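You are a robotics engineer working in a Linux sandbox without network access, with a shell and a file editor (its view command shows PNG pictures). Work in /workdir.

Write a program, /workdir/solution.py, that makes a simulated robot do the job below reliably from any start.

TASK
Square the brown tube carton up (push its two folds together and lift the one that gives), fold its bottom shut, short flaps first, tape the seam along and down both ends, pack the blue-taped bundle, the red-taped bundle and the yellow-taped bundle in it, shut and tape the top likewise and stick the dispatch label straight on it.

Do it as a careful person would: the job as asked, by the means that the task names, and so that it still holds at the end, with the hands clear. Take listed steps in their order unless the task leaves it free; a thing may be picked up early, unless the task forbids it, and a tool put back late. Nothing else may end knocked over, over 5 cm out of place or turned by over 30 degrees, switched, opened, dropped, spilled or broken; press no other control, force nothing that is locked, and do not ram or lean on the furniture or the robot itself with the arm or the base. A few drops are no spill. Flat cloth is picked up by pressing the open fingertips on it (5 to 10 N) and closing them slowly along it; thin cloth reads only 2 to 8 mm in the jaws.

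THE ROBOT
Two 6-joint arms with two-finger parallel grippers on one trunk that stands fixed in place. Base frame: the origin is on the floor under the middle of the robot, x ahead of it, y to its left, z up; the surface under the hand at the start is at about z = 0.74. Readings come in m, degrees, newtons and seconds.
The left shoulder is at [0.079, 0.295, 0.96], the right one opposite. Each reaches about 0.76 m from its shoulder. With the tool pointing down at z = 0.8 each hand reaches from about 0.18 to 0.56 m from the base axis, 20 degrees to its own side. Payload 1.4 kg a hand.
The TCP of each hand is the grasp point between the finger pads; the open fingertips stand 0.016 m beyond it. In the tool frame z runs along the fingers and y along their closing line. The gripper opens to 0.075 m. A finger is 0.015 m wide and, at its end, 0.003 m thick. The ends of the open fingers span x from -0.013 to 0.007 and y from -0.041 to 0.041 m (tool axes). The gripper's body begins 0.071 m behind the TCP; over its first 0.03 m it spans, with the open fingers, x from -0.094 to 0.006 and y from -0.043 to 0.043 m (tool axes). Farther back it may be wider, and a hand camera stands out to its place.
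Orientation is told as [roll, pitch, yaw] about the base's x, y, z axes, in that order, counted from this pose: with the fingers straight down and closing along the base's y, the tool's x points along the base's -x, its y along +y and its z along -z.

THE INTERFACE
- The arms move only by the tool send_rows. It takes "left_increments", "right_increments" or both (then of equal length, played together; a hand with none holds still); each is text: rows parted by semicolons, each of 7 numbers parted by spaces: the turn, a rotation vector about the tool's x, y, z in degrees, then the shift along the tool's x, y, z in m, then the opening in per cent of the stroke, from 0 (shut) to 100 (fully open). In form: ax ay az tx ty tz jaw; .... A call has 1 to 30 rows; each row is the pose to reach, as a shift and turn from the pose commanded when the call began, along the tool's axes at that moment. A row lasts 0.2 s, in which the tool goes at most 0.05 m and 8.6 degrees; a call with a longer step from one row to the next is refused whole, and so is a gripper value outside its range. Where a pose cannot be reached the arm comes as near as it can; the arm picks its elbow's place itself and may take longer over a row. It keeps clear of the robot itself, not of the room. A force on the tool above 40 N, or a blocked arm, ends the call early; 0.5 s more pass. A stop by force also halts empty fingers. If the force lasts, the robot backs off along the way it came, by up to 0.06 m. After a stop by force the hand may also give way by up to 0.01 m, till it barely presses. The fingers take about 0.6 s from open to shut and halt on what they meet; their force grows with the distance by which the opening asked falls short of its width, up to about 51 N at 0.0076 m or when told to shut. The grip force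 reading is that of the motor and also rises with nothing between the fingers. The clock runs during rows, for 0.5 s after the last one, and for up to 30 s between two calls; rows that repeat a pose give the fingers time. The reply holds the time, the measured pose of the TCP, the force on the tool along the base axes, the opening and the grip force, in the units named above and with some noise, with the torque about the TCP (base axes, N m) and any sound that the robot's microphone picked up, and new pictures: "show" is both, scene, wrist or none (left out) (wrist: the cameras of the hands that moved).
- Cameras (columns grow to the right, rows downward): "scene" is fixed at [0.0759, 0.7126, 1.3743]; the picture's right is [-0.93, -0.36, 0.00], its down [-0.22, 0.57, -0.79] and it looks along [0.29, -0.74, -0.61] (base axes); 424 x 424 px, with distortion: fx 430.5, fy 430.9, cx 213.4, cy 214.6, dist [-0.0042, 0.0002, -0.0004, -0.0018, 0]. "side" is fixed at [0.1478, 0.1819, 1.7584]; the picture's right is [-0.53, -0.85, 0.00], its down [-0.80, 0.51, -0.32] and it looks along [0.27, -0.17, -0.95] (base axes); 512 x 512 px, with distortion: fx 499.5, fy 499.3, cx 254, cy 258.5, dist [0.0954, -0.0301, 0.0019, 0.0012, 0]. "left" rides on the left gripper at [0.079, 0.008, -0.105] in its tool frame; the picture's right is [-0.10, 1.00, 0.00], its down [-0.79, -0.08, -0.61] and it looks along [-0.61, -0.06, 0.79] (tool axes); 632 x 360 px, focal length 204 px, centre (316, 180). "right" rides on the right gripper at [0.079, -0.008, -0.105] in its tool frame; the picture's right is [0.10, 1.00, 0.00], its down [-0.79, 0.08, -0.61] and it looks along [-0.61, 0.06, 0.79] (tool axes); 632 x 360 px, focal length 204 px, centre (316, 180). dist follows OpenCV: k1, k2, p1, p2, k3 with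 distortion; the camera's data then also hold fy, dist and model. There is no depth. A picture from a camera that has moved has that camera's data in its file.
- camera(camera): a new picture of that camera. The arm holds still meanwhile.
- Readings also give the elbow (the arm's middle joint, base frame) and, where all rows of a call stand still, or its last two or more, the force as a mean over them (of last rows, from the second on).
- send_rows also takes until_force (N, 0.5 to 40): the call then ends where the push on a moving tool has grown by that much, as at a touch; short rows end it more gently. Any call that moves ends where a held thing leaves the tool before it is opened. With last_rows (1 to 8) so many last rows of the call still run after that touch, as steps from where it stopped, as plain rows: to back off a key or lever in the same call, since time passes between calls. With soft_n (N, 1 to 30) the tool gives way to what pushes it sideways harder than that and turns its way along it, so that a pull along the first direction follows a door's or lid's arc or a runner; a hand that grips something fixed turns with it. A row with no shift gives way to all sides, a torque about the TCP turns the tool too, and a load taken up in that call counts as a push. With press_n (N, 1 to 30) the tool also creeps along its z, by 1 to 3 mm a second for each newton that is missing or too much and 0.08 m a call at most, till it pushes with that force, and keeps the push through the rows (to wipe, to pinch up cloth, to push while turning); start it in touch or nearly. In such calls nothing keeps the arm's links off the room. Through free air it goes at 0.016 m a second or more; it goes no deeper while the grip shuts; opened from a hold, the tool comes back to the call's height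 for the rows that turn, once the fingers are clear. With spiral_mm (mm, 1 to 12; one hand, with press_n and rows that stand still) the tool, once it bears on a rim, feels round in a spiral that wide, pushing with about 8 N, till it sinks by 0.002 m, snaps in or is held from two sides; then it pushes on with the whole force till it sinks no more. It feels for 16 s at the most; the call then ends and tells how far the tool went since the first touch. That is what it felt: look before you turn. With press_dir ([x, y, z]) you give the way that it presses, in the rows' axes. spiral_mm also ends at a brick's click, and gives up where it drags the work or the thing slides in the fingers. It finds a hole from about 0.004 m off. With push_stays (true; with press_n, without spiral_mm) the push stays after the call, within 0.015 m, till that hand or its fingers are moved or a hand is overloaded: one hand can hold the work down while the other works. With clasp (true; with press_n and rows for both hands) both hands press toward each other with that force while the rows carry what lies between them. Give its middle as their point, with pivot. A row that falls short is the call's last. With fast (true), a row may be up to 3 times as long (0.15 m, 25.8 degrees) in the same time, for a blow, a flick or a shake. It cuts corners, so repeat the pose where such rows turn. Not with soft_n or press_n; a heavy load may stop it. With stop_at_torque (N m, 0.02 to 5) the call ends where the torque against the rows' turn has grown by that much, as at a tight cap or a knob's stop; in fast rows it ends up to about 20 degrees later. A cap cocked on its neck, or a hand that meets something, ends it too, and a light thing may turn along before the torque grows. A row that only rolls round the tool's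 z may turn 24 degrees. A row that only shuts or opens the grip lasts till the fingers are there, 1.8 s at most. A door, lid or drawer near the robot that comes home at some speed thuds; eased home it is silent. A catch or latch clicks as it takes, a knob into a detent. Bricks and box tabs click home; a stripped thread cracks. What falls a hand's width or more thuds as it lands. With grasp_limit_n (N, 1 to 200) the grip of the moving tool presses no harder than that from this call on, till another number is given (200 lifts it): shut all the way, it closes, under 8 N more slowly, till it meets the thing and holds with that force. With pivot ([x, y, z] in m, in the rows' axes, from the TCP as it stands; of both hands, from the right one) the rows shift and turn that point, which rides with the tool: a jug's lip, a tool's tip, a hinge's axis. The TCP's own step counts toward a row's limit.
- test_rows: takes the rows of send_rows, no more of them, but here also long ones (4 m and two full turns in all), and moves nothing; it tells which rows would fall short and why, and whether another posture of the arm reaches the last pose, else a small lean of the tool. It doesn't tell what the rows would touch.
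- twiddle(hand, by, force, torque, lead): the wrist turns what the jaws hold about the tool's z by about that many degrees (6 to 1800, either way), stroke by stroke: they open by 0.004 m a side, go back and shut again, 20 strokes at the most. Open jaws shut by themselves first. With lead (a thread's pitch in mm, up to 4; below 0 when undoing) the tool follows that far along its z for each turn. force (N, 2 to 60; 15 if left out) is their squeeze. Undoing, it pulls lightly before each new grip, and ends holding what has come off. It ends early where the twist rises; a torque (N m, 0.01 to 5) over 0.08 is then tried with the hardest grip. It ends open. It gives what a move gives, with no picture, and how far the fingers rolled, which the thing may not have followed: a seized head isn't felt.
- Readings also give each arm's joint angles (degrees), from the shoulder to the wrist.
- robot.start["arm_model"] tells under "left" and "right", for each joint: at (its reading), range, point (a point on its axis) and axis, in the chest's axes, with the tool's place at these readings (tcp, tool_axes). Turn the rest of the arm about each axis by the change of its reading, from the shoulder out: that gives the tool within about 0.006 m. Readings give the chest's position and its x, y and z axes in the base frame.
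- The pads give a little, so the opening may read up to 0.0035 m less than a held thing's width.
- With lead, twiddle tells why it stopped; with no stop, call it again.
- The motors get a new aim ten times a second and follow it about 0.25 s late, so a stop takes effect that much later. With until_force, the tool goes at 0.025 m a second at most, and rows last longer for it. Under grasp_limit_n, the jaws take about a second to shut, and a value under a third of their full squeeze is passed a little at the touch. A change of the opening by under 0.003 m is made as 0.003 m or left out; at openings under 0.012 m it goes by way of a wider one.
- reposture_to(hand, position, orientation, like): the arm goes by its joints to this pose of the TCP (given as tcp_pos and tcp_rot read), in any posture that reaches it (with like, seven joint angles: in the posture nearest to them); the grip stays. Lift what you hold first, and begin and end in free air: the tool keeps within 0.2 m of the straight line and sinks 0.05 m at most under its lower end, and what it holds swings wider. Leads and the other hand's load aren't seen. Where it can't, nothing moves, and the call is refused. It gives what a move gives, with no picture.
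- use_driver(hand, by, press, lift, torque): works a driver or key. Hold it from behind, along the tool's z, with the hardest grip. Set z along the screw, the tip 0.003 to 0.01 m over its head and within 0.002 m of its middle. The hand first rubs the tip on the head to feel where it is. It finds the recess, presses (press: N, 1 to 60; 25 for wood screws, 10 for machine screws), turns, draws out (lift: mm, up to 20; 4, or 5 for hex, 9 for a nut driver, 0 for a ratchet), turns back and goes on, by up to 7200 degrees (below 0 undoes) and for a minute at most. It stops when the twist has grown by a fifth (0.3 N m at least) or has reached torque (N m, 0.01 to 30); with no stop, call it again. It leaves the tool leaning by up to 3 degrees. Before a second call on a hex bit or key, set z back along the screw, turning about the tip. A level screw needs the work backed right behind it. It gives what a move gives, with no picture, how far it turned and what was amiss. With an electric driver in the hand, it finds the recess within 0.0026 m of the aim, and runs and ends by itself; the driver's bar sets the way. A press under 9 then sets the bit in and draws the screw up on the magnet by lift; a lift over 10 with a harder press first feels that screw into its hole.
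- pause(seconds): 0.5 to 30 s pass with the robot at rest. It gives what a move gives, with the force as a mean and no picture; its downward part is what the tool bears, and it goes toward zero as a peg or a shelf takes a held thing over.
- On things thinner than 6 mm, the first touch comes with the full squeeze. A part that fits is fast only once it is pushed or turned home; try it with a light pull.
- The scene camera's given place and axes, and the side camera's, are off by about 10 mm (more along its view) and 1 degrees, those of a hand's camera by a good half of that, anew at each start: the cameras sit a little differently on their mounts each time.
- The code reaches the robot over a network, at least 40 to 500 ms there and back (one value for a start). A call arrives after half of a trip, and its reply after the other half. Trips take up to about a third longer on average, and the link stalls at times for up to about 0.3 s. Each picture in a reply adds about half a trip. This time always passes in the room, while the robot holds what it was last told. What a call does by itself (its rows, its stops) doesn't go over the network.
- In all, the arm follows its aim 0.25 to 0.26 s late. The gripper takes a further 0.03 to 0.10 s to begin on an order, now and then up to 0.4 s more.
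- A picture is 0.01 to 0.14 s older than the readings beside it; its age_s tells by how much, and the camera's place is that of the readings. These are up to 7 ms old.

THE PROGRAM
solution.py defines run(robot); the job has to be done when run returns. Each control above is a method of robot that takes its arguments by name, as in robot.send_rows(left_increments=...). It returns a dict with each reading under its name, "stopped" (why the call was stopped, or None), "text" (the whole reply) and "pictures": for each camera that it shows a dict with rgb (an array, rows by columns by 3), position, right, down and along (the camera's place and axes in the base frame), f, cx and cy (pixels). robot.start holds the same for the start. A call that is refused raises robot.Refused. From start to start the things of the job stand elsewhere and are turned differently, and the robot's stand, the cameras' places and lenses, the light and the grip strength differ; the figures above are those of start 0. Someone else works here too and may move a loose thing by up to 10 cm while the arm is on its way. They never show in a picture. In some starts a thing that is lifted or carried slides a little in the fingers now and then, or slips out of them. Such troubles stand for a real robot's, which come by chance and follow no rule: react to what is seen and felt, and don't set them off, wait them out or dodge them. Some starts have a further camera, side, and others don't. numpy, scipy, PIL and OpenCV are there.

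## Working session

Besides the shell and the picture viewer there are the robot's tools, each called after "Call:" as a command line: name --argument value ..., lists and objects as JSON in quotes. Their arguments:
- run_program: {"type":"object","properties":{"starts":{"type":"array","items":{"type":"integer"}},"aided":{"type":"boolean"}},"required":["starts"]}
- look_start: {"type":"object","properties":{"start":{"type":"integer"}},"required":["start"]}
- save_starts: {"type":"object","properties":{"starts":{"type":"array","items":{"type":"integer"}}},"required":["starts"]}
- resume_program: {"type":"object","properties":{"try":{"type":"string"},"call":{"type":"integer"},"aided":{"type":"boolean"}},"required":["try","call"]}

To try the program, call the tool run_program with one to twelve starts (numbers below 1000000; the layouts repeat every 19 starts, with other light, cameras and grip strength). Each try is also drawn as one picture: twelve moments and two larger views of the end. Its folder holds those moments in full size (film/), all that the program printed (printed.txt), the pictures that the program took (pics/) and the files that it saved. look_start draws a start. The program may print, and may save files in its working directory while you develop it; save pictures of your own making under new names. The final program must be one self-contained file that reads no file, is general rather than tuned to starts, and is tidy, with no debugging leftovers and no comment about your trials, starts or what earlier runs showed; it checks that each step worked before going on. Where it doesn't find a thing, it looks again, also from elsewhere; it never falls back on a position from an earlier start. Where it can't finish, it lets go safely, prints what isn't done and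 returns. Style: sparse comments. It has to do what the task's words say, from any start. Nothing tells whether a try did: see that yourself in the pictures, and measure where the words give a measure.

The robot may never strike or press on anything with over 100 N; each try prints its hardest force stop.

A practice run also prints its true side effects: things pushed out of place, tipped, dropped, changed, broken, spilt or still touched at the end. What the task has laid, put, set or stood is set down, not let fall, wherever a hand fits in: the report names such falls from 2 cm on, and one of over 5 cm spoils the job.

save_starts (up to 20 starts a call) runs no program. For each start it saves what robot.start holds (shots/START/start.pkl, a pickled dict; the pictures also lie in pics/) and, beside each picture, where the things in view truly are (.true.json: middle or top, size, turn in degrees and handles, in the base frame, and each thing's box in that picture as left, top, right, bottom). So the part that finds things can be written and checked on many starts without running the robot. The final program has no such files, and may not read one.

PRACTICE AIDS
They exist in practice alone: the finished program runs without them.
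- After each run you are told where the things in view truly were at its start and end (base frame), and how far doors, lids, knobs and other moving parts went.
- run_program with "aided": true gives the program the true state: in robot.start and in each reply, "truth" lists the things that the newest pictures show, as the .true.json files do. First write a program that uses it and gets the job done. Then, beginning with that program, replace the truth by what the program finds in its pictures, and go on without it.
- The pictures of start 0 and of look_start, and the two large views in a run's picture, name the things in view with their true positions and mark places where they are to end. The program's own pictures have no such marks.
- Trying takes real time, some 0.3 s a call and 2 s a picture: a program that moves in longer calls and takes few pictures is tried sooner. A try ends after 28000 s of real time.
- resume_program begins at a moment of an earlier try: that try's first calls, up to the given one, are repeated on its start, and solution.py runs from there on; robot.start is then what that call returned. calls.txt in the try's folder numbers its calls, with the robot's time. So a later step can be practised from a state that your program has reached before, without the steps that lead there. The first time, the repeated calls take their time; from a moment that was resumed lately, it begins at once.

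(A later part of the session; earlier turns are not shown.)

```bash
cd /workdir && cat src/40_sight.py src/60_looking.py
```

```text
# ---------------------------------------------------------------- sight

CARD_COLOUR = vec(166, 136, 98)
TINTS = {
    "card": lambda r, g, b, s: np.minimum((r - b) / s - 0.055, 0.33 - (r - b) / s) / 0.06,
    "white": lambda r, g, b, s: np.minimum((b - 125) / 50, (0.09 - np.abs(r - b) / s) / 0.03),
    "orange": lambda r, g, b, s: np.minimum((r - b) / s - 0.22, (r - g) / s - 0.085) / 0.05,
    "red": lambda r, g, b, s: np.minimum((r - g) / s - 0.1, (r - g - 2.5 * (g - b)) / s - 0.02) / 0.05,
    "yellow": lambda r, g, b, s: np.minimum((g - b - 1.3 * (r - g)) / s - 0.025, (r - b) / s - 0.065) / 0.03,
    "green": lambda r, g, b, s: np.minimum((g - r) / s - 0.006, (g - b) / s + 0.004) / 0.016,
    "blue": lambda r, g, b, s: ((b - r) / s - 0.13) / 0.08,
}


def slab(pose, low, high):
    return pose @ np.array([(x, y, z) for x in (low[0], high[0]) for y in (low[1], high[1]) for z in (low[2], high[2])])


def drum(pose, radius, low, high, sides=20):
    turns = np.arange(sides) * 360 / sides
    return pose @ np.vstack([vec(radius * cos(turns), radius * sin(turns), z) for z in (low, high)])


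def gripper_solids(width):
    """The gripper as its own camera sees it, in tool axes."""
    finger = np.array([(0.007, -0.002, 0.017), (-0.01, -0.002, 0.017), (0.007, 0.004, 0.017), (0.006, 0.013, -0.02),
                       (0.006, -0.002, -0.07), (0.006, 0.024, -0.058), (0.006, 0.02, -0.072), (-0.055, -0.002, -0.052)])
    return [(finger + vec(0, width / 2, 0)) * vec(1, side, 1) for side in (1, -1)] + [
        slab(Pose(), (-0.09, -0.046, -0.12), (0.007, 0.046, -0.063))]


def pick(image, spots, outside=0.0):
    spots = np.float32(spots)
    return cv2.remap(image, spots[..., 0], spots[..., 1], cv2.INTER_LINEAR, borderValue=outside)


class View:
    """A picture, the place of its camera, and what hides things in it."""

    def __init__(self, camera, picture, readings, widths):
        self.camera, self.raw, self.readings, self.widths = camera, picture["rgb"], readings, widths
        u, _, v = np.linalg.svd(np.column_stack([picture["right"], picture["down"], picture["along"]]))
        self.pose = self.given = Pose(picture["position"], u @ v)
        self.mount = readings[camera].inv() @ self.given if camera in HANDS else None
        self.focal = vec(picture["f"], picture.get("fy", picture["f"]))
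        self.centre = vec(picture["cx"], picture["cy"]) - 0.5
        self.dist = picture.get("dist")
        self.size = self.raw.shape[:2]

    def develop(self, gain, balls, boxes, solids):
        self.rgb, self.tints = np.float32(self.raw * gain), {}
        rows, columns = np.mgrid[1.5:self.size[0]:4, 1.5:self.size[1]:4]
        rays = unit(vec((columns - self.centre[0]) / self.focal[0], (rows - self.centre[1]) / self.focal[1], 1)) @ self.pose.R.T
        offsets = balls[:, :3] - self.pose.p
        along = rays @ offsets.T
        front = np.where((along > 0) & (norm(offsets) ** 2 - along ** 2 < balls[:, 3] ** 2), along, 9).min(-1)
        for box in boxes:
            front = np.minimum(front, box.hit(self.pose.p, rays))
        front[self.paint(solids, 4) > 0] = 0
        self.front = cv2.erode(np.float32(front), np.ones((3, 3), np.uint8))

    def project(self, points, pose=None):
        pose = pose or self.pose
        local = (points - pose.p) @ pose.R
        xy = local[..., :2] / np.maximum(local[..., 2:], 0.005)
        if self.dist is not None:
            k1, k2, p1, p2, k3 = self.dist
            x, y = xy[..., 0], xy[..., 1]
            r = np.minimum(x * x + y * y, 0.7)
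            grow = 1 + r * (k1 + r * (k2 + r * k3))
            xy = vec(x * grow + 2 * p1 * x * y + p2 * (r + 2 * x * x), y * grow + p1 * (r + 2 * y * y) + 2 * p2 * x * y)
        return xy * self.focal + self.centre

    def depth(self, points):
        return (points - self.pose.p) @ self.pose.R[:, 2]

    def sees(self, points):
        spots = self.project(points)
        inside = ((spots > 3) & (spots < vec(*self.size[::-1]) - 4)).all(-1) & (self.depth(points) > 0.02)
        cells = np.where(inside[..., None], spots // 4, 0).astype(int)
        return inside & (norm(points - self.pose.p) < self.front[cells[..., 1], cells[..., 0]] + 0.01)

    def paint(self, solids, shrink=1):
        mask = np.zeros([math.ceil((n - (shrink - 1) / 2) / shrink) for n in self.size], np.uint8)
        for solid in solids:
            depth = self.depth(solid) - 0.01
            if (depth < 0).any():
                cuts = [a + (b - a) * da / (da - db) for a, da in zip(solid, depth) for b, db in zip(solid, depth) if da > 0 > db]
                solid = np.array([*solid[depth > 0], *cuts])
            if len(solid):
                spots = (self.project(solid) + 0.5) / shrink - 0.5
                cv2.fillConvexPoly(mask, cv2.convexHull(np.int32(spots * 16)), 1, shift=4)
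        return mask

    def tint(self, colour):
        """For each pixel, how surely it has that colour."""
        if colour not in self.tints:
            r, g, b = np.moveaxis(cv2.GaussianBlur(self.rgb, (0, 0), 0.7), -1, 0)
            self.tints[colour] = np.float32(np.clip(TINTS.get(colour, colour)(r, g, b, r + g + b + 30), 0, 1))
        return self.tints[colour]


def evidence(views, colour, points):
    """For an array of points, from -1 to 1: how surely the cameras see that colour there."""
    total = weights = 0
    for view in views:
        rays = points - view.pose.p
        weight = view.sees(points) * np.abs(rays[..., 2]) / norm(rays) ** 3
        total = total + weight * (2 * pick(view.tint(colour), view.project(points)) - 1)
        weights = weights + weight
    return total / (weights + 0.05)


CELL = 0.005
PLAN = vec(*np.meshgrid(np.arange(0, 1.0, CELL), np.arange(-0.85, 0.85, CELL), indexing="ij"), 0)


def find(views, probes, yaws, allowed=True):
    """The place on the table, and its score, where some probes (colour, x, y, z, weight) fit best."""
    pad, (rows, columns) = 80, PLAN.shape[:2]
    maps = {key: np.pad(np.float32(evidence(views, key[0], PLAN + UP * (TABLE + key[1]))), pad)
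            for key in {(colour, z) for colour, _, _, z, _ in probes}}
    best = (-np.inf, None)
    for yaw in yaws:
        total = np.where(allowed, np.zeros((rows, columns), np.float32), -np.inf)
        for colour, x, y, z, weight in probes:
            i, j = np.round(rz(yaw)[:2, :2] @ (x, y) / CELL).astype(int) + pad
            total += weight * maps[colour, z][i:i + rows, j:j + columns]
        total = cv2.blur(np.maximum(total, -1000), (3, 3))
        if total.max() > best[0]:
            best = total.max(), (*PLAN[np.unravel_index(total.argmax(), total.shape)][:2], yaw)
    return np.array(best[1]), best[0] / sum(abs(probe[4]) for probe in probes)


def outline(view, solids, step=4.0):
    """Points on the outline of some convex solids: two corners, the share between them, and the outward normal."""
    first, found = 0, []
    for solid in solids:
        spots = view.project(solid)
        if (view.depth(solid) > 0.02).all():
            hull = cv2.convexHull(np.float32(spots), returnPoints=False).ravel()
            for i, j in zip(hull, np.roll(hull, -1)):
                along = spots[j] - spots[i]
                length = math.hypot(*along)
                count = min(int(length / step + 0.6), 100)
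                found += [(first + i, first + j, (k + 0.5) / count, along[1] / length, -along[0] / length) for k in range(count)]
        first += len(solid)
    found = np.array(found).reshape(-1, 5)
    if not len(found):
        return found
    points = between(np.vstack(solids), found)
    covered = pick(view.paint(solids), (view.project(points) + 2.5 * found[:, 3:])[None])[0] > 0
    return found[view.sees(points) & ~covered]


def between(corners, samples):
    a, b = corners[samples[:, 0].astype(int)], corners[samples[:, 1].astype(int)]
    return a + samples[:, 2:3] * (b - a)


def seek(view, colour, spots, normals, reach):
    """How far along each normal the colour ends, and how clearly."""
    t = np.arange(-reach - 3, reach + 3.01, 0.5)
    profile = pick(view.tint(colour), spots[:, None] + t[:, None] * normals[:, None], np.nan)
    side = 6 if reach > 5 else 4
    step = np.nan_to_num(cv2.filter2D(profile, -1, np.float32([[1] * side + [0] + [-1] * side]) / side)[:, 6:-6])
    best = (step * (1 - 0.3 * (t[6:-6] / reach) ** 2)).argmax(1)
    shift, clear = t[6:-6][best], step[np.arange(len(best)), best]
    t = np.arange(-2.5, 2.51, 0.5)
    colours = pick(view.rgb, spots[:, None] + (shift[:, None] + t)[..., None] * normals[:, None])
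    inner, outer = colours[:, :2].mean(1), colours[:, -2:].mean(1)
    share = np.einsum("ntc,nc->nt", colours - outer[:, None], inner - outer) / (((inner - outer) ** 2).sum(1)[:, None] + 1)
    return shift + 0.5 * (np.clip(share, 0, 1).sum(1) - len(t) / 2), clear


def adjust(model, start, spread, views, reaches=(16, 8, 4, 3), cameras=None, usual=None):
    """Fits a model's outlines to pictures. model(values) gives (colour, solids) pairs, cameras(values) the views' poses."""
    spread = np.array(spread, float)
    start, x = (np.array(start, float), np.zeros(len(start))) if usual is None else (usual, (start - usual) / spread)
    poses_at = lambda x: cameras(start + x * spread) if cameras else [view.pose for view in views]
    for reach in reaches:
        marks, tried = [], np.zeros(len(views))
        shapes = model(start + x * spread)
        for k, (view, pose) in enumerate(zip(views, poses_at(x))):
            view.pose = pose
            for n, (colour, solids) in enumerate(shapes):
                samples = outline(view, solids)
                if len(samples):
                    spots = view.project(between(np.vstack(solids), samples))
                    shift, clear = seek(view, colour, spots, samples[:, 3:], reach)
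                    marks.append((k, n, samples[clear > 0.4], ((spots * samples[:, 3:]).sum(1) + shift)[clear > 0.4]))
                    tried[k] += len(samples)

        def misses(x):
            corners, poses = [np.vstack(solids) for _, solids in model(start + x * spread)], poses_at(x)
            return np.concatenate([np.zeros(0)] + [(views[k].project(between(corners[n], samples), poses[k]) * samples[:, 3:]).sum(1)
                                                   - edge for k, n, samples, edge in marks])

        miss = misses(x)
        slope = np.column_stack([(misses(x + d) - miss) / 0.001 for d in 0.001 * np.eye(len(x))])
        change = np.zeros(len(x))
        for scale in np.geomspace(reach, max(reach / 6, 1.0), 8):
            weight = 1 / (1 + ((miss + slope @ change) / scale) ** 2) ** 2 / (3 * scale) ** 2
            normal = slope.T @ (slope * weight[:, None]) + np.eye(len(x))
            change = -np.linalg.solve(normal, slope.T @ (weight * miss) + x)
        x = x + change
    owners = np.array([k for k, _, samples, _ in marks for _ in samples], int)
    matched = np.bincount(owners[np.abs(misses(x)) < 2.5], minlength=len(views))
    return SimpleNamespace(values=start + x * spread, doubt=np.sqrt(np.diag(np.linalg.inv(normal))) * spread,
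                           matched=matched.sum(), share=matched.sum() / max(tried.sum(), 1), shares=(matched + 3) / (tried + 4))


def overlap(views, colour, solids):
    """How much more of a model's silhouette lies on its colour than off it."""
    total = 0.0
    for view in views:
        shown = view.front > norm(np.vstack(solids).mean(0) - view.pose.p)
        total += ((2 * view.tint(colour)[1::4, 1::4][:len(shown), :shown.shape[1]] - 1) * shown * view.paint(solids, 4)).sum()
    return total


# ---------------------------------------------------------------- looking

REST = {"left": Pose((0.27, 0.4, 1.0), aim(15, 10)), "right": Pose((0.27, -0.4, 1.0), aim(-15, 10))}
LOW_DOWN = Box(Pose(), (-1, -1, 0), (2, 1, 0.86))
NEAR_ZONE = [LOW_DOWN, Box(Pose(), (0.49, -1, 0), (2, 1, 2)), Box(Pose(), (-1, 0.5, 0), (2, 1, 2)), Box(Pose(), (-1, -1, 0), (2, -0.56, 2))]
OFFSET_SPREAD = vec(1, 1, 1, 3, 3, 3)
MOUNT_SPREAD, STAND_SPREAD = vec(0.004, 0.004, 0.004, 0.6, 0.6, 0.6), vec(0.008, 0.008, 0.015, 1, 1, 1)


class Eyes(Arms):
    def __init__(self, robot):
        super().__init__(robot)
        self.cameras = list(robot.start["pictures"])
        self.fixed = [camera for camera in self.cameras if camera not in HANDS]
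        self.fix = {camera: np.zeros(6) for camera in self.cameras}
        self.gain = {camera: np.ones(3) for camera in self.cameras}
        self.first_views = [self.view(camera, picture) for camera, picture in robot.start["pictures"].items()]
        self.mount = {view.camera: view.mount for view in self.first_views}
        self.at = {}

    def view(self, camera, picture):
        view = View(camera, picture, {hand: self.reading(hand) for hand in HANDS}, {hand: self.width(hand) for hand in HANDS})
        return self.develop(view)

    def develop(self, view):
        balls, solids = [], []
        view.pose = view.given @ nudge(self.fix[view.camera])
        for hand in HANDS:
            q = self.true_joints(hand, view.readings[hand])
            arm = Stance(hand, q, 100 * view.widths[hand] / STROKE, self.held[hand])
            balls.append(np.column_stack([arm.centres, arm.radii])[GRIPPER if hand == view.camera else 0:])
            if hand == view.camera:
                view.pose = tool_at(hand, q) @ view.mount @ nudge(self.fix[hand])
                solids = [view.pose @ (view.mount.inv() @ solid) for solid in gripper_solids(view.widths[hand])]
        view.develop(self.gain[view.camera], np.vstack(balls), TRUNK, solids)
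        return view

    def shoot(self, *cameras):
        views = []
        for camera in cameras:
            reply = self.robot.camera(camera=camera)
            self.reply = {**self.reply, **reply}
            views.append(self.view(camera, reply["pictures"][camera]))
        return views

    def eye_pose(self, hand, target, bearing, slope, distance, roll, above=17.0):
        """The tool's pose from which its camera sees the target clear of the fingers."""
        R = aim(bearing, 90 - slope, roll + 90) @ rx(-above)
        return Pose(target, R).along(0, distance * sin(above), -distance * cos(above)) @ self.mount[hand].inv()

    def peer(self, hand, target, bearing=None, slope=(35, 60, 89), distance=(0.2, 0.27, 0.5), avoid=()):
        """Takes the hand where its camera sees the target well."""
        here, other = self.aimed_joints(hand), self.stance(OTHER[hand])
        ahead = heading(target - ROOT[hand])

        def score(c):
            arm = self.stance(hand, self.eye_pose(hand, target, c.bearing, c.slope, c.distance, c.roll), self.jaw[hand], self.held[hand])
            room = np.minimum(self.ease(arm, beside=other, avoid=[TABLE_TOP, *self.boxes.get("carton", ()), *avoid]), 45)
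            return [room - 0.004 * norm((arm.q - here) * SWEEP)]

        c = search(score, 35, bearing=bearing or (ahead - 120, ahead, ahead + 120, 1), slope=slope, distance=distance, roll=(-180, 0, 180, 0))
        if c.ease < 8:
            return False
        self.go(hand, self.eye_pose(hand, target, c.bearing, c.slope, c.distance, c.roll))
        return True

    def note(self, thing, values):
        self.at[thing.name] = spot(*values[:3])
        self.boxes[thing.name] = thing.boxes(self.at[thing.name])

    def spy(self, thing, views, near=None):
        """The thing's place on the table as these views show it, or None."""
        allowed = True if near is None else norm((PLAN - near)[..., :2]) < 0.16
        for box in self.boxes.get(GUN.name, ()) if thing is not GUN else ():
            allowed = allowed & (box.distance(PLAN + UP * (TABLE + 0.02)) > 0.04)
        values, score = find(views, thing.probes, thing.yaws, allowed)
        if score < thing.least:
            return None
        fit = adjust(lambda v: thing.shapes(spot(*v)), values, (0.02, 0.02, 6), views, (8, 4, 3))
        return fit.values if fit.matched > 12 else values

    def sweep(self):
        """Views of the table all round, from close to the robot."""
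        for bearing in (0, 40, -40):
            for hand in HANDS:
                target = ROOT[hand] * vec(1, 0.7, 0) + vec(0.45 * cos(bearing), 0.45 * sin(bearing), TABLE)
                if self.peer(hand, target, slope=(35, 50, 80), distance=(0.3, 0.45, 0.6), avoid=NEAR_ZONE):
                    yield self.shoot(hand, *self.fixed)

    # ------------------------------------------------------------ calibration

    def telling_poses(self, hand, target, count):
        """Postures that look at the target and differ enough to tell each joint's offset from the camera's own."""
        rng = np.random.default_rng(2)
        draws = rng.uniform((-180, 40, 0.22, -180), (180, 88, 0.5, 180), (12000, 4))
        arm = self.stance(hand, self.eye_pose(hand, target, *draws.T), self.jaw[hand])
        q = arm.q[self.ease(arm, beside=self.stance(OTHER[hand]), avoid=NEAR_ZONE) > 15]
        tool, points, axes = forward(hand, q)
        eye = tool @ self.mount[hand]
        shifts = np.radians(np.cross(axes, eye.p[:, None] - points)) @ eye.R / 0.002
        effects = np.concatenate([shifts, axes @ eye.R / 0.4], -1) * OFFSET_SPREAD[:, None]
        effects = np.concatenate([effects, np.tile(np.diag(MOUNT_SPREAD / vec(*[0.002] * 3, *[0.4] * 3)), (len(q), 1, 1))], 1)
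        known, chosen = np.eye(12), []
        for _ in range(min(count, len(q))):
            best = np.linalg.slogdet(known + effects @ flip(effects))[1].argmax()
            known = known + effects[best] @ effects[best].T
            chosen.append(q[best])
        here = self.aimed_joints(hand)
        while chosen:
            here = chosen.pop(np.argmin([norm((q - here) * SWEEP) for q in chosen]))
            yield tool_at(hand, here)

    def tune(self, views, things, reaches):
        """Fits the joints' offsets, the cameras' places and the things' places to the views, all at once."""
        places = np.ravel([(*self.at[thing.name].p[:2], self.at[thing.name].yaw) for thing in things])
        begun = np.concatenate([*self.offset.values(), *self.fix.values(), places])
        spread = np.concatenate([OFFSET_SPREAD] * 2 + [MOUNT_SPREAD if camera in HANDS else STAND_SPREAD for camera in self.cameras]
                                + [(0.03, 0.03, 6)] * len(things))
        count = 12 + 6 * len(self.cameras)
        joints = [self.true_joints(v.camera, v.readings[v.camera]) - self.offset[v.camera] if v.mount else None for v in views]

        def cameras(values):
            parts = values[:count].reshape(-1, 6)
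            offset, fix = dict(zip(HANDS, parts)), {camera: nudge(part) for camera, part in zip(self.cameras, parts[2:])}
            return [(tool_at(v.camera, q + offset[v.camera]) @ v.mount if v.mount else v.given) @ fix[v.camera] for v, q in zip(views, joints)]

        def model(values):
            return [shape for thing, place in zip(things, values[count:].reshape(-1, 3)) for shape in thing.shapes(spot(*place))]

        fit = adjust(model, begun, spread, views, reaches, cameras, usual=np.append(np.zeros(count), places))
        parts = fit.values[:count].reshape(-1, 6)
        self.offset, self.fix = dict(zip(HANDS, parts)), dict(zip(self.cameras, parts[2:]))
        for thing, place in zip(things, fit.values[count:].reshape(-1, 3)):
            self.note(thing, place)
        for view in views:
            self.develop(view)
        return fit

    def balance(self, views):
        """Scales each camera's colours so that the carton has its usual colour."""
        points = self.at["carton"] @ vec(*np.meshgrid(np.linspace(-0.08, 0.24, 9), np.linspace(-0.09, 0.09, 6)), 0.009)
        for camera in self.cameras:
            colours = np.vstack([np.zeros((0, 3))] + [pick(v.raw, v.project(points))[v.sees(points)] for v in views if v.camera == camera])
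            if len(colours) > 15:
                self.gain[camera] = CARD_COLOUR / np.median(colours, 0)
        for view in views:
            self.develop(view)

    def calibrate(self):
        """The flat carton serves as the target: its outline from many postures tells where the hands truly are."""
        views, sweep = self.first_views, self.sweep()
        for _ in range(4):
            place, score = find(views, FLAT.probes, FLAT.yaws)
            while score < 0.3:
                views = next(sweep, None)
                if views is None:
                    raise Trouble("the carton is nowhere to be seen")
                place, score = find(views, FLAT.probes, FLAT.yaws)
            self.note(FLAT, place)
            views = []
            for hand in HANDS:
                self.go(OTHER[hand], REST[OTHER[hand]])
                views += self.shoot(*self.fixed)
                for pose in self.telling_poses(hand, self.at["carton"] @ vec(0.08, 0, 0), 9):
                    self.go(hand, pose)
                    views += self.shoot(hand)
            views += self.shoot(*self.fixed)
            self.note(FLAT, find(views, FLAT.probes, FLAT.yaws)[0])
            self.tune(views, [FLAT], (32, 20, 10))
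            self.balance(views)
            fit = self.tune(views, [FLAT], (10, 5, 3))
            if (fit.shares > 0.5).mean() > 0.85:
                return views
            views = views[-6:]
        raise Trouble("the cameras' pictures of the carton do not agree")

    def map_table(self, views):
        """The table reaches as far as the colour round the carton does, and a green bench may go on from it.

        Walls may stand along the table's remote sides."""
        hue = lambda r, g, b, s: vec(r - b, 2 * g - r - b) / s[..., None]
        cells = PLAN + UP * TABLE
        away = self.boxes["carton"][0].distance(cells.reshape(-1, 3)).reshape(PLAN.shape[:2])
        near = cells[(away > 0.015) & (away < 0.05)][None]
        colours = np.vstack([pick(v.rgb, v.project(near))[v.sees(near)] for v in views])
        usual = np.median(hue(*colours.T, colours.sum(1) + 30), 0)
        alike = evidence(views, lambda *rgbs: (0.045 - norm(hue(*rgbs) - usual)) / 0.015, cells) > 0.3
        parts = cv2.connectedComponents(cv2.morphologyEx(np.uint8(alike | (away < 0.02)), cv2.MORPH_OPEN, np.ones((4, 4))))[1]
        top = cells[parts == parts.flat[away.argmin()]]
        yaws = np.arange(-45, 45, 0.5) + wrap(self.at["carton"].yaw + 90)
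        bounds = np.array([np.percentile(top @ rz(yaw), (0.1, 99.9), axis=0) for yaw in yaws])
        best = np.prod(np.diff(bounds, axis=1)[:, 0, :2], 1).argmin()
        self.table = Box(Pose(R=rz(yaws[best])), bounds[best, 0] - UP, bounds[best, 1] + UP)
        surface = (self.table.distance(cells) < 0.01) | (evidence(views, "green", cells) > 0.3)
        surface = cv2.morphologyEx(np.uint8(surface), cv2.MORPH_CLOSE, np.ones((4, 4)))
        self.footing = CELL * (cv2.distanceTransform(surface, cv2.DIST_L2, 3) - cv2.distanceTransform(1 - surface, cv2.DIST_L2, 3))
        self.boxes["walls"] = []
        for k in range(4):
            side = self.table.pose.turned(rz(90 * k)).along(self.table.half[k % 2])
            if max((side.inv() @ root)[0] for root in ROOT.values()) < -0.25:
                self.boxes["walls"].append(Box(side, (-0.02, -2, -1), (1, 2, 1)))

    def survey(self):
        self.boxes["near zone"] = NEAR_ZONE
        views, sweep = self.calibrate(), self.sweep()
        things = [GUN, *BUNDLES, LABEL, LEAFLET]
        while True:
            for thing in things:
                place = None if thing.name in self.at else self.spy(thing, views)
                if place is not None:
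                    self.note(thing, place)
            missing = [thing.name for thing in things if thing.name not in self.at]
            more = next(sweep, None) if missing else None
            if more is None:
                break
            views += more
        if set(missing) - {"leaflet"}:
            raise Trouble("not found: " + ", ".join(missing))
        self.tune(views, [FLAT, GUN, LABEL], (5, 3))
        self.go("left", REST["left"])
        self.map_table(views + self.shoot("left"))
        del self.boxes["near zone"]
```

```bash
cd /workdir && cat src/65_planning.py
```

```text
# ---------------------------------------------------------------- planning

EITHER = (-1, 0, 1, 0)


def plan(**ranges):
    """Marks a method that works a motion out, and rates its ease, for values within these ranges."""
    def mark(method):
        method.ranges = ranges
        return method
    return mark


def sign(value):
    return np.where(value < 0, -1.0, 1.0)


class Planner(Eyes):
    def __init__(self, robot):
        super().__init__(robot)
        self.grips, self.homes = {}, {}

    def best(self, method, *given, **ranges):
        return self.suited(method, *given, search(lambda c: [method(*given, c).ease], effort=2, **{**method.ranges, **ranges}))

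    def suited(self, method, *given):
        motion = method(*given)
        motion.c, motion.ease = given[-1], np.min(motion.ease)
        return motion

    def best_spot(self, uses, **ranges):
        """The spot that suits all its uses, each a planning method with its arguments. Gives the spot and its ease.

        Each spot tries several variants of each use; those that did well at good spots are bred on."""
        rng, stock, variants = np.random.default_rng(3), {}, 8

        def score(c):
            eases, fittest = [], []
            for k, (method, *given) in enumerate(uses(spot(*[np.repeat(v, variants) for v in (c.x, c.y, c.yaw)]))):
                low, wished, high, _, named = spans(method.ranges)
                size = (len(c.x) * variants, len(low))
                parents = rng.choice(stock.get(k, [wished]), size[0]) + rng.normal(size=size) * (high - low) * rng.choice((0, 0.04, 0.12), size)
                trials = np.where(rng.random(size) < (0.08 if stock else 0.7), rng.uniform(low, high, size), np.clip(parents, low, high))
                ease = method(*given, named(trials.T)).ease.reshape(-1, variants)
                eases.append(ease.max(1))
                fittest.append(trials.reshape(*ease.shape, -1)[np.arange(len(ease)), ease.argmax(1)])
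            good = np.argsort(-np.minimum(eases, 15).sum(0))[:len(c.x) // 4]
            stock.update({k: trials[good] for k, trials in enumerate(fittest)})
            return eases

        c = search(score, effort=2, **ranges)
        return spot(c.x, c.y, c.yaw), c.ease

    def room(self, box, without=()):
        """The ease for a thing that fills this box."""
        points = box.points((7, 5, 3))
        others = self.obstacles("carton", *without)
        return 8 + 1000 * least(*[other.distance(points).min(-1) for other in others], *[box.distance(other.points()).min(-1) for other in others])

    def support(self, box):
        """How far inside the edge of table and bench a box stands."""
        cells = np.round((box.points((5, 3, 1)) - PLAN[0, 0]) / CELL).astype(int)
        return least(1000 * self.footing[tuple(np.clip(cells[..., k], 0, PLAN.shape[k] - 1) for k in range(2))].min(-1))

    # ------------------------------------------------------------ keeping track of things

    def place(self, carton):
        self.carton = carton
        self.boxes["carton"] = carton.boxes()

    def fit(self, guess, views, doubt, reaches):
        def carton(v):
            return guess.but(at=spot(*v[:3]), corner=v[3], flaps=v[4:])

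        values = np.array([*guess.at.p[:2], guess.at.yaw, guess.corner, *guess.flaps])
        fit = adjust(lambda v: carton(v).shapes(), values, np.multiply((0.01, 0.01, 3, 3, 4, 4, 4, 4), doubt), views, reaches)
        fit.carton = carton(fit.values)
        return fit

    def inspect(self, hands, doubt=1):
        """Corrects the carton's place and shape from where the cameras are now. Tells whether they show it about as expected."""
        fit = self.fit(self.carton, self.shoot(*hands, *self.fixed), doubt, (20, 10, 5, 3))
        if fit.share > 0.6:
            self.place(fit.carton)
        return fit.share > 0.6

    def review(self, hands, *others):
        """Sees what has become of the carton: what was expected, or else one of the others."""
        if not self.inspect(hands, 2):
            self.locate(self.carton, *others)

    def locate(self, *guesses):
        """Looks for the carton with the hands clear, wherever near its guessed places it may be."""
        guesses, views = guesses or [self.carton], []
        for attempt in range(3):
            for hand in HANDS:
                target = guesses[0].frame @ vec(0, 0, -DEPTH / 2)
                if self.peer(hand, target, slope=(20, 55 - 12 * attempt, 80), distance=(0.25, 0.36, 0.6), avoid=self.wary(0.06)):
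                    views += self.shoot(hand)
            views += self.shoot(*self.fixed)
            fits = [self.fit(guess, views, 3, (24, 12, 6, 3)) for guess in guesses]
            if max(fit.share for fit in fits) < 0.75:
                shifts = np.arange(-0.15, 0.16, 0.03)
                trials = [guess.but(at=guess.at.moved(x, y).turned(rz(turn)))
                          for guess in guesses for x in shifts for y in shifts for turn in (-40, -20, 0, 20, 40)]
                trials.sort(key=lambda trial: -overlap(views, *trial.shapes()[0]))
                fits += [self.fit(trial, views, 4, (30, 20, 12, 6, 3)) for trial in trials[:5]]
            fit = max(fits, key=lambda fit: fit.share * fit.matched)
            if fit.share > 0.65:
                return self.place(fit.carton)
        raise Trouble("the carton cannot be made out")

    def wary(self, margin):
        points = np.vstack([box.points() for box in self.boxes["carton"]])
        return [Box(Pose(), points.min(0) - margin, points.max(0) + margin)]

    def check(self, thing, *hands):
        """Corrects a thing's place from where the cameras are now; if it has gone, finds it anew and says so."""
        at, views = self.at[thing.name], self.shoot(*hands, *self.fixed)
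        fit = adjust(lambda v: thing.shapes(spot(*v)), (*at.p[:2], at.yaw), (0.008, 0.008, 3), views, (14, 7, 4, 3))
        if fit.share > thing.share and fit.matched > 15:
            self.note(thing, fit.values)
            return at.gap(self.at[thing.name])[0] < 0.015
        self.look_for(thing)
        return False

    def look_for(self, thing):
        near, views = self.at[thing.name].p, []
        for hand in sorted(HANDS, key=lambda hand: norm(ROOT[hand] - near)) * 2:
            if self.peer(hand, near, slope=(35, 50 if views else 70, 89), distance=(0.22, 0.33, 0.6), avoid=[LOW_DOWN]):
                views += self.shoot(hand, *self.fixed)
                place = self.spy(thing, views, near)
                if place is not None:
                    return self.note(thing, place)
        for more in self.sweep():
            views += more
            place = self.spy(thing, views)
            if place is not None:
                return self.note(thing, place)
        raise Trouble("the %s is nowhere to be seen" % thing.name)

    # ------------------------------------------------------------ getting there and away

    def rest(self, *hands):
        for hand in hands or HANDS:
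            if self.aimed(hand).gap(REST[hand])[0] > 0.01:
                self.go(hand, REST[hand])

    def stand_by(self, motion):
        """Takes the hands to where a motion begins, and a hand that it does not use out of the way."""
        if motion.ease < -4:
            raise Trouble("there is no room for the arms")
        for hand in set(HANDS) - set(motion.ready):
            self.rest(hand)
        for hand, (pose, jaw) in motion.ready.items():
            jaw = self.jaw[hand] if self.load[hand][0] else jaw
            self.grip(hand, jaw)
            if self.stance(hand, pose, jaw, self.held[hand]).apart(self.stance(OTHER[hand])) < min(motion.ease, 30) - 2:
                self.rest(OTHER[hand])
            self.go(hand, pose)

    def prepare(self, method, *given, **ranges):
        """Plans a motion at the carton, goes to its beginning, and suits it to what is seen from there."""
        motion = self.best(method, self.carton, *given, **ranges)
        self.stand_by(motion)
        expected = self.carton
        if not self.inspect(motion.ready) or expected.at.gap(self.carton.at)[0] > 0.02:
            raise Trouble("the carton is not where it was")
        return self.suited(method, self.carton, *given, motion.c)

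    def withdraw(self):
        """Lets go of the carton and draws the hands back from whatever they touch."""
        for hand in HANDS:
            self.told[hand] = self.reading(hand)
            self.anchor(hand)
            if min(self.stance(hand).gap(box) for box in [TABLE_TOP, *self.obstacles("trunk")]) > 20:
                continue
            if 0.001 < self.width(hand) < 0.008:
                self.grip(hand, 40)
            tool, other = self.tool(hand), self.stance(OTHER[hand])
            away = lambda c: tool.along(z=-c.back).moved(z=c.up)

            def score(c):
                arm = self.stance(hand, away(c), self.jaw[hand], self.held[hand])
                return [self.ease(arm, beside=other, avoid=[TABLE_TOP, *self.boxes.get("carton", ())])]

            try:
                self.move(0.06, **{hand: away(search(score, back=(0, 0.05, 0.09), up=(0, 0.02, 0.12)))})
            except Trouble:
                pass

    # ------------------------------------------------------------ carrying things

    def holds(self, thing):
        return thing.widths[0] < self.width(thing.hand) < thing.widths[1]

    def grasp(self, thing, method, *given, **ranges):
        """Closes the fingers on a thing on the table."""
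        hand = thing.hand
        for _ in range(5):
            motion = self.best(method, self.at[thing.name], *given, **ranges)
            self.stand_by(motion)
            if not self.check(thing, hand):
                continue
            self.homes.setdefault(thing.name, self.at[thing.name])
            pose = self.at[thing.name] @ motion.grip
            self.move(0.08, **{hand: [pose.moved(z=0.04), pose.moved(z=0.01)]})
            self.exact(0.002, **{hand: pose})
            if self.tool(hand).gap(pose)[0] < 0.006:
                self.grip(hand, 0, thing.squeeze)
            if self.holds(thing):
                self.grips[thing.name] = motion.grip
                self.hold(hand, motion.grip, thing.balls, thing.weight)
                del self.boxes[thing.name]
                return motion
            self.grip(hand, thing.jaw)
            self.move(0.1, **{hand: pose.moved(z=0.06)})
            self.look_for(thing)
        raise Trouble("the %s cannot be taken hold of" % thing.name)

    def lift(self, thing, method, *given, **ranges):
        grip = self.grasp(thing, method, *given, **ranges).grip
        self.move(0.06, **{thing.hand: (self.at[thing.name] @ grip).moved(z=0.025)})
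        if not self.holds(thing):
            raise Trouble("the %s has slipped" % thing.name)

    def views_of_load(self, hand, *cameras):
        balls, self.held[hand] = self.held[hand], NOTHING
        views = self.shoot(*cameras, *self.fixed)
        self.held[hand] = balls
        return views

    def check_grip(self, thing, *hands):
        """Sees how a carried thing has slid between the pads."""
        views, tool = self.views_of_load(thing.hand, *hands), self.tool(thing.hand)
        grip = lambda v: self.grips[thing.name] @ Pose((v[0], 0, v[1]), ry(v[2]))
        fit = adjust(lambda v: thing.shapes(tool @ grip(v).inv()), (0, 0, 0), (0.006, 0.004, 4), views, (24, 12, 6, 3))
        if not self.holds(thing):
            raise Trouble("the %s has slipped" % thing.name)
        if fit.share > thing.share and fit.matched > 15:
            self.grips[thing.name] = grip(fit.values)
            self.hold(thing.hand, self.grips[thing.name], thing.balls, thing.weight)
        return fit

    def set_down(self, thing, pose, jaw):
        """Lowers a thing from just above its place, and lets go."""
        self.move(0.05, **{thing.hand: pose.moved(z=0.006)})
        self.hold(thing.hand)
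        self.move(0.05, **{thing.hand: pose})
        self.grip(thing.hand, jaw)
        del self.grips[thing.name]

    def lay(self, thing, goal):
        pose = goal @ self.grips[thing.name]
        if self.aimed(thing.hand).gap(pose)[0] > 0.035:
            self.go(thing.hand, pose.moved(z=0.03))
        self.set_down(thing, pose, thing.jaw)
        self.note(thing, (*goal.p[:2], goal.yaw))
        self.move(0.1, **{thing.hand: pose.moved(z=0.06)})
        self.check(thing, thing.hand)

    def free_hands(self):
        """Lays a carried thing back where it was, or finds it where it has fallen."""
        lost = {}
        for thing in (GUN, *BUNDLES):
            if thing.name in self.grips and not self.holds(thing):
                lost[thing.name] = self.tool(thing.hand) @ self.grips.pop(thing.name).inv()
                self.note(thing, (*lost[thing.name].p[:2], lost[thing.name].yaw))
                self.hold(thing.hand)
        self.withdraw()
        for thing in (GUN, *BUNDLES):
            if thing.name in self.grips:
                self.lay(thing, self.at[thing.name])
            elif thing.name in lost:
                self.look_for(thing)

    def guesses(self):
        carton = self.carton
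        if isinstance(carton, Lying):
            return [carton] + [carton.but(corner=corner) for corner in (88, 45, 20, 4) if not carton.sealed]
        return [carton] + [carton.but(flaps=flaps) for flaps in FLAP_STAGES]

    def persist(self, done, attempt, tries=5):
        """Repeats an attempt, looking afresh after any trouble, until the result is there."""
        failure = None
        for left in range(tries, -1, -1):
            try:
                if failure:
                    self.free_hands()
                    self.locate(*self.guesses())
                if done():
                    return
                if left:
                    failure = None
                    attempt()
            except (Trouble, self.robot.Refused) as trouble:
                failure = trouble
        raise Trouble(failure or "several attempts have failed")
```

```bash
cd /workdir && cat src/70_opening.py
```

```text
# ---------------------------------------------------------------- clearing the table

WORK_PLACE = vec(0.38, -0.08, TABLE)


class Clearing(Planner):
    @plan(facing=EITHER, lean=(-10, 0, 55, 12))
    def taking(self, at, bundle, c):
        grip = with_point(TIP, vec(0, 0, 0.011), aim(90 * (1 - sign(c.facing)), c.lean))
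        path = (at @ grip).moved(z=column(0.07, 0))
        ease = self.ease(self.stance("left", path, bundle.jaw), without=[bundle.name], avoid=self.boxes["carton"])
        return SimpleNamespace(ease=ease + 6, grip=grip, ready={"left": (path.listed()[0], bundle.jaw)})

    def parking(self, at, bundle, grip):
        """How well a place suits a bundle: for the hand, among the other things, and for being away from the work."""
        box, upright = bundle.boxes(at)[0], with_point(TIP, vec(0, 0, 0.011), aim(90 * (1 - sign(grip.R[1, 1]))))
        hands = [self.ease(self.stance("left", (at @ g).moved(z=column(0.07, 0)), bundle.jaw), without=[bundle.name]) for g in (grip, upright)]
        points = box.points((7, 2, 1))
        remote = np.minimum(norm(points - WORK_PLACE) - 0.53, FLAT.boxes(self.carton.at)[0].distance(points) - 0.16).min(-1)
        return 2 * least(*hands), 2 * least(self.room(box, [bundle.name]) - 30, self.support(box) - 15), 400 * np.minimum(remote, 0)

    def parking_place(self, bundle, grip):
        """A better place for a bundle, or None."""
        c = search(lambda c: self.parking(spot(c.x, c.y, c.yaw), bundle, grip), 12, 2,
                   x=(0.2, 0.42, 0.6, 2), y=(0.1, 0.7, 0.75, 2), yaw=(-180, 0, 180, 0))
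        goal = spot(c.x, c.y, c.yaw)
        (hand, _, remote), (*fits, better) = self.parking(self.at[bundle.name], bundle, grip), self.parking(goal, bundle, grip)
        return goal if min(fits) > 0 and (better > remote + 10 or hand < 20) else None

    def park(self, bundle):
        motion = self.best(self.taking, self.at[bundle.name], bundle)
        goal = self.parking_place(bundle, motion.grip)
        if goal:
            self.lift(bundle, self.taking, bundle, facing=motion.c.facing)
            self.lay(bundle, goal)

    def clear_table(self):
        self.place(Lying(self.at["carton"], 2))
        waiting = sorted(BUNDLES, key=lambda bundle: norm(self.at[bundle.name].p - self.carton.at.p))

        def park_next():
            self.park(waiting[-1])
            waiting.pop()

        self.persist(lambda: not waiting, park_next, 8)


# ---------------------------------------------------------------- squaring the carton up

FOLD, HINGE, FLAP_EDGE = vec(-0.123, 0, 0.002), vec(0.12, 0, 0.003), 0.1305


def toward(at, x=0.0, y=0.0, z=0.0):
    return act(at.R, vec(x, y, z))


def on_wall(at, angle, radius, out=0.0, along=0.0):
    """A place on the rising wall of the lying carton."""
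    return at @ (HINGE + vec(radius * cos(angle) + out * sin(angle), along, radius * sin(angle) - out * cos(angle)))


def pinch(flap, along, radius, facing, lean):
    return with_point(TIP, flap @ vec(0, along, radius), flap.R @ aim(90 * facing, lean))


class Opening(Clearing):
    slid, pin_height = False, 0.0055

    @plan(left_along=(-0.04, 0, 0.04, 1), left_yaw=(-60, 45, 150, 1), left_lean=(0, 15, 45),
          right_along=(-0.04, 0, 0.04, 1), right_yaw=(30, 135, 240, 1), right_lean=(0, 15, 45))
    def sliding(self, carton, goal, c):
        at = carton.at.blend(goal, column(0, 0.25, 0.5, 0.75, 1))
        grips = {"left": with_point(TIP, vec(-0.085, c.left_along, 0.008), aim(c.left_yaw, c.left_lean)),
                 "right": with_point(TIP, vec(0.105, c.right_along, 0.011), aim(c.right_yaw, c.right_lean))}
        ease = least(self.ease(*[self.stance(hand, at @ grips[hand]) for hand in HANDS]), 15 + self.room(FLAT.boxes(carton.at.blend(goal, column(0.25, 0.5, 0.75)))[0]))
        return SimpleNamespace(ease=ease, tips={hand: at @ grips[hand] for hand in HANDS},
                               ready={hand: ((carton.at @ grips[hand]).moved(z=0.04), 0) for hand in HANDS})

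    def slide(self, goal):
        """Both hands press on the flat carton and draw it along."""
        m, self.slid = self.prepare(self.sliding, goal), True
        ends = {hand: m.tips[hand].listed() for hand in HANDS}
        self.move(0.05, **{hand: [ends[hand][0].moved(z=0.005), pushing(hand, ends[hand][0], -4 * UP)] for hand in HANDS})
        drag = {hand: 2.2 * unit(ends[hand][-1].p - ends[hand][0].p) for hand in HANDS}
        self.move(0.05, 15, **{hand: pushing(hand, m.tips[hand], drag[hand] - 4 * UP) for hand in HANDS})
        self.move(0.06, **{hand: [ends[hand][-1], ends[hand][-1].moved(z=0.05)] for hand in HANDS})
        self.place(self.carton.but(at=goal))
        self.review(HANDS)

    @plan(end=EITHER, pin_at=(-0.07, 0.005, 0.01), pin_turn=(-70, 0, 70, 2), pin_tilt=(5, 8, 10), camera=EITHER, swing=(-30, 0, 30), lean=(36, 44, 54))
    def cracking(self, carton, c):
        at, end, camera = carton.at, sign(c.end), sign(c.camera)
        R = at.R @ rx(-end * c.pin_tilt) @ aim(90 * end + c.pin_turn)
        pin = with_point(vec(0.007, 0, 0.016), at @ vec(c.pin_at, end * FLAP_EDGE, 0), R)
        out = toward(at, y=end)
        finger = TIP - vec(0, camera * 0.2 * STROKE, 0)
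        R = at.R @ aim(180 + c.swing, c.lean, 90 * camera)
        angles = column(1, 3, 6, 10, 15, 20, 25, 30)
        lift = with_point(finger, on_wall(at, angles, 0.148, along=end * 0.103) - 0.002 * UP, R)
        inward = np.minimum(angles, 4)
        force = toward(at, -inward * cos(angles) - 2 * sin(angles), 0, 2 * cos(angles) - inward * sin(angles))
        beside = with_point(finger, on_wall(at, column(0, 0, 15, 30), column(0.195, 0.14, 0.14, 0.14), along=end * 0.103), R)
        risen = carton.but(corner=30)
        left = self.stance("left", Pose(pin.p + out * column(0.015, -0.012, -0.012, -0.012)[..., None], pin.R))
        ease = least(self.ease(left, self.stance("right", beside, 40)), self.ease(left, touch=risen.boxes()) + 8,
                     self.room(Box(at, (-0.124, -0.131, 0), (0.284, 0.131, 0.1))), 15 + self.support(Box(at, (-0.12, -0.07, 0), (0.12, 0.07, 0))))
        start = with_point(finger, at @ vec(0.295, end * 0.103, 0.001), R)
        return SimpleNamespace(ease=ease, pin=pin, out=out, lift=lift, force=force, finger=finger, start=start,
                               ready={"left": (Pose(pin.p + 0.012 * out + 0.035 * UP, pin.R), 0), "right": (start.moved(z=0.03), 40)})

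    def crack(self):
        """The left fingertip pins the rim of the lower flap, which stands out a little, while the right lifts the fold."""
        m = self.prepare(self.cracking)
        outside = Pose(m.pin.p + 0.01 * m.out, m.pin.R)
        higher = self.feel_table(left=outside, right=m.start)
        level, near = outside.moved(z=higher["left"] + self.pin_height), vec(0.004, 0.004, 0.0012)
        self.exact(near, left=level, right=m.start.moved(z=higher["right"] + 0.0035))
        for inward in (0.007, 0.013, 0.019):
            self.exact(near, left=Pose(level.p - inward * m.out, level.R))
        pinned = Pose(self.tool("left").p - 0.003 * UP, m.pin.R)
        pushed = m.out * min(0.0, (pinned.p - m.pin.p) @ m.out + 0.004)
        self.move(0.04, left=pushing("left", pinned.moved(z=-0.002), -3 * UP - 0.3 * m.out))
        rim = self.tool("left").p[2] - outside.p[2] - higher["left"]
        self.pin_height += -0.0015 if rim > 0.005 else 0.0008
        if rim > 0.005:
            self.move(0.05, left=[pinned, m.ready["left"][0]])
            raise Trouble("the fingertip has missed the flap's rim")
        self.move(0.05, left=pushing("left", pinned, -11 * UP - 0.5 * m.out))
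        for inward in (0.012, 0.024):
            self.exact(near, right=m.start.moved(*pushed + toward(self.carton.at, -inward, 0, higher["right"] + 0.0025)))
        self.move(0.03, right=pushing("right", m.lift.moved(*pushed + higher["right"] * UP), m.force, m.finger))
        self.move(0.05, left=[pinned, Pose(pinned.p + 0.015 * m.out + 0.012 * UP, pinned.R), m.ready["left"][0].moved(z=0.03)])
        at = self.carton.at.moved(*pushed)
        away = toward(at, 1)
        top = self.tool("right")
        self.move(0.05, right=[Pose(top.p + 0.03 * away - 0.035 * UP, top.R), m.start.moved(z=0.012), m.start.moved(z=0.05)])
        self.place(self.carton.but(at=at, corner=7))
        self.review(HANDS)

    @plan(left_tilt=(-25, 0, 25), left_camera=EITHER, right_tilt=(-25, 0, 25), right_camera=EITHER, lean=(8, 15, 28))
    def squaring(self, carton, c):
        at = carton.at

        def left(angle, out=0.0):
            R = at.R @ rx(c.left_tilt) @ aim(0, np.interp(angle, (50, 100), (31, 58)), 90 * sign(c.left_camera))
            return with_point(TIP, at @ (FOLD - vec(out, 0, 0)), R)

        R = at.R @ rx(c.right_tilt) @ aim(180, c.lean, 90 * sign(c.right_camera))

        def right(angle, out=0.0):
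            low, high = on_wall(at, angle, WIDTH) + toward(at, 0.004, 0, -0.01), on_wall(at, angle, 0.146, 0.006)
            return with_point(TIP, low + np.clip((np.asarray(angle)[..., None] - 80) / 15, 0, 1) * (high - low) + toward(at, out), R)

        def top(angle, inward=0.03):
            return with_point(TIP, on_wall(at, angle, WIDTH) + toward(at, -inward, 0, 0.005), R)

        angles, outs = column(5, 30, 60, 90, 115), column(0.02, 0, 0, 0, 0)
        ease = least(self.ease(self.stance("left", left(angles, outs)), self.stance("right", right(angles, outs))),
                     self.ease(self.stance("left", left(115, 0.07).moved(z=0.01))), self.ease(self.stance("right", top(135))),
                     self.room(Box(at, (-0.124, -0.131, 0), (0.28, 0.131, 0.1))), self.room(Box(at, (-0.24, -0.131, 0.05), (0.2, 0.131, 0.167))))
        angle = np.maximum(carton.corner, 5)
        return SimpleNamespace(ease=ease, left=left, right=right, top=top,
                               ready={"left": (left(angle, 0.018).moved(z=0.03), 0), "right": (right(angle, 0.02).moved(z=0.03), 0)})

    def square(self):
        """The hands push the two folds together while the right one rises; bent well past square, the tube stays so."""
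        m = self.prepare(self.squaring)
        at, first = self.carton.at, max(self.carton.corner, 5)
        self.exact(0.002, left=m.left(first, 0.006).moved(z=0.006), right=m.right(first, 0.008))
        self.move(0.05, left=pushing("left", m.left(first, 0.006), -6 * UP))
        at = at.along(-0.006)
        m = self.squaring(self.carton.but(at=at), m.c)
        angles = column(first, first, *np.arange(first, 90, 5), 90, 95, 100, 105, 110, 115, 118)
        push = np.interp(angles, (15, 20, 30, 35, 45, 50, 70, 80, 90, 95), (12, 8, 8, 6, 6, 4, 4, 3, 3, 1.5))
        push[:2] *= column(0.25, 0.65)
        right = m.right(angles)
        line = unit(at @ FOLD - right @ TIP) * push[..., None]
        line = np.where(angles[..., None] > 90, toward(at, -push, 0, -np.interp(angles, (95, 115), (0, 1.5))), line + 0.5 * UP)
        self.move(0.04, left=pushing("left", m.left(angles), -line * vec(0.8, 0.8, 0) - UP * np.interp(angles, (30, 80), (6, 2))[..., None]), right=pushing("right", right, line))
        self.move(0.04, right=[pushing("right", m.top(118, -0.006).moved(z=0.012), toward(at, -1)), m.top(118, 0.01).moved(z=0.012),
                               pushing("right", m.top(116, 0.03), -4 * UP)])
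        self.move(0.1, left=m.left(115, 0.09).moved(z=0.01))
        self.place(self.carton.but(at=at, corner=135))
        self.rest("left")
        down = column(4, 4, 4, 4, 5, 5, 2.5, 2, 1.5, 0)
        angles = column(120, 125, 130, 135, 135, 135, 125, 115, 105, 95)
        self.move(0.05, right=[pushing("right", m.top(angles), toward(at, 0, 0, -down)), m.top(95).moved(z=0.05)])
        self.place(self.carton.but(corner=88))
        self.review(HANDS, *self.guesses())

    def open_up(self):
        carton = self.carton
        if carton.corner > 15 or carton.corner > 4.2 and self.best(self.squaring, carton).ease > 0:
            return self.square()

        def uses(at):
            there = carton.but(at=at)
            return [(self.cracking, there), (self.squaring, there), (self.grasping, there.but(corner=88), "right")]

        ease = min(self.best(*use).ease for use in uses(carton.at))
        if ease < (3 if self.slid else 12):
            x, y, yaw = *carton.at.p[:2], carton.at.yaw
            goal, better = self.best_spot(lambda at: uses(at) + [(self.sliding, carton, at)],
                                          x=(0.25, x, 0.6), y=(-0.25, y, 0.35), yaw=(yaw - 50, yaw, yaw + 50))
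            if better > ease + 5:
                return self.slide(goal)
        self.crack()

    def square_up(self):
        self.persist(lambda: self.carton.corner > 68, self.open_up, 12)

    # ------------------------------------------------------------ standing it up

    def upper_pinch(self, carton, bend, c):
        return pinch(carton.flap(1, -bend), c.along, FLAP - 0.035, sign(c.facing), c.lean)

    @plan(facing=EITHER, lean=(-20, 25, 70, 2), along=(-0.06, 0, 0.06, 2), bend=(5, 15, 25))
    def grasping(self, carton, hand, c):
        first = self.upper_pinch(carton, c.bend, c)
        arm = self.stance(hand, first.along(z=column(-0.05, 0)), 70)
        ease = least(self.ease(arm, touch=[carton.leaf(1, -c.bend)]), 8 + self.ease(arm, avoid=[carton.leaf(k) for k in (0, 2, 3)]))
        return SimpleNamespace(ease=ease, first=first)

    @plan(**grasping.ranges, last=(70, 85, 90))
    def standing(self, carton, hand, goal, c):
        goal = goal.turned(rz(180.0 * (np.abs(wrap(goal.yaw - carton.at.yaw - 30)) > 90)))
        grasp = self.grasping(carton, hand, c)
        grip, half = carton.frame.inv() @ self.upper_pinch(carton, 0, c), CARD + WIDTH / 2 * sin(carton.corner)
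        foot, end = (carton.frame @ Pose((0, -half, -carton.height), rx(-90))), goal.along(y=-half)

        def tilted(foot, tilt):
            return foot @ Pose(R=rx(90 - tilt)) @ Pose((0, half, carton.height))

        share = column(*np.linspace(0, 1, 7))
        frames = tilted(foot.blend(end, share).moved(z=0.03), c.bend + share * (c.last - 5 - c.bend))
        tilts = c.last - 10 + column(0, 0.5, 1) * (100 - c.last)
        hinge = carton.frame.inv() @ carton.flap(1, 0)
        landing = tilted(end, tilts) @ hinge.turned(ry(-(tilts - np.minimum(tilts, c.last)))) @ (hinge.inv() @ grip)
        final = tilted(end, 90) @ hinge.turned(ry(c.last - 90)) @ (hinge.inv() @ grip)
        bulk = Box(frames, (-0.13, -half, -carton.height), (0.13, half, FLAP))
        ease = least(grasp.ease, self.ease(self.stance(hand, frames @ grip)), self.ease(self.stance(hand, landing)), self.room(bulk),
                     25 + self.support(Carton(goal).bulk()), self.ease(self.stance(hand, final.along(z=-0.05), 50)))
        return SimpleNamespace(ease=ease, first=grasp.first, carry=frames @ grip, landing=landing, final=final,
                               ready={hand: (grasp.first.along(z=-0.055), 70)})

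    def stand(self, hand, goal):
        """Pinches the upper flap, swings the carton upright just clear of the table, and sets it down."""
        m = self.prepare(self.standing, hand, goal)
        lying = self.carton
        self.move(0.05, **{hand: m.first.moved(z=-0.012)})
        self.move(0.05, jaw={hand: 0}, **{hand: [m.first] * 3})
        if not 0.001 < self.width(hand) < 0.006:
            self.grip(hand, 60)
            raise Trouble("the flap is not in the fingers")
        upright = Carton(goal, min(lying.corner, 90), OPEN, lying.sealed)
        try:
            self.move(0.08, 25, **{hand: pushing(hand, m.carry, UP)})
            self.move(0.05, **{hand: m.landing})
            self.grip(hand, 50)
            self.move(0.06, **{hand: m.final.along(z=-0.05)})
        except Trouble:
            self.withdraw()
        self.place(upright)
        self.review([hand], lying)
```

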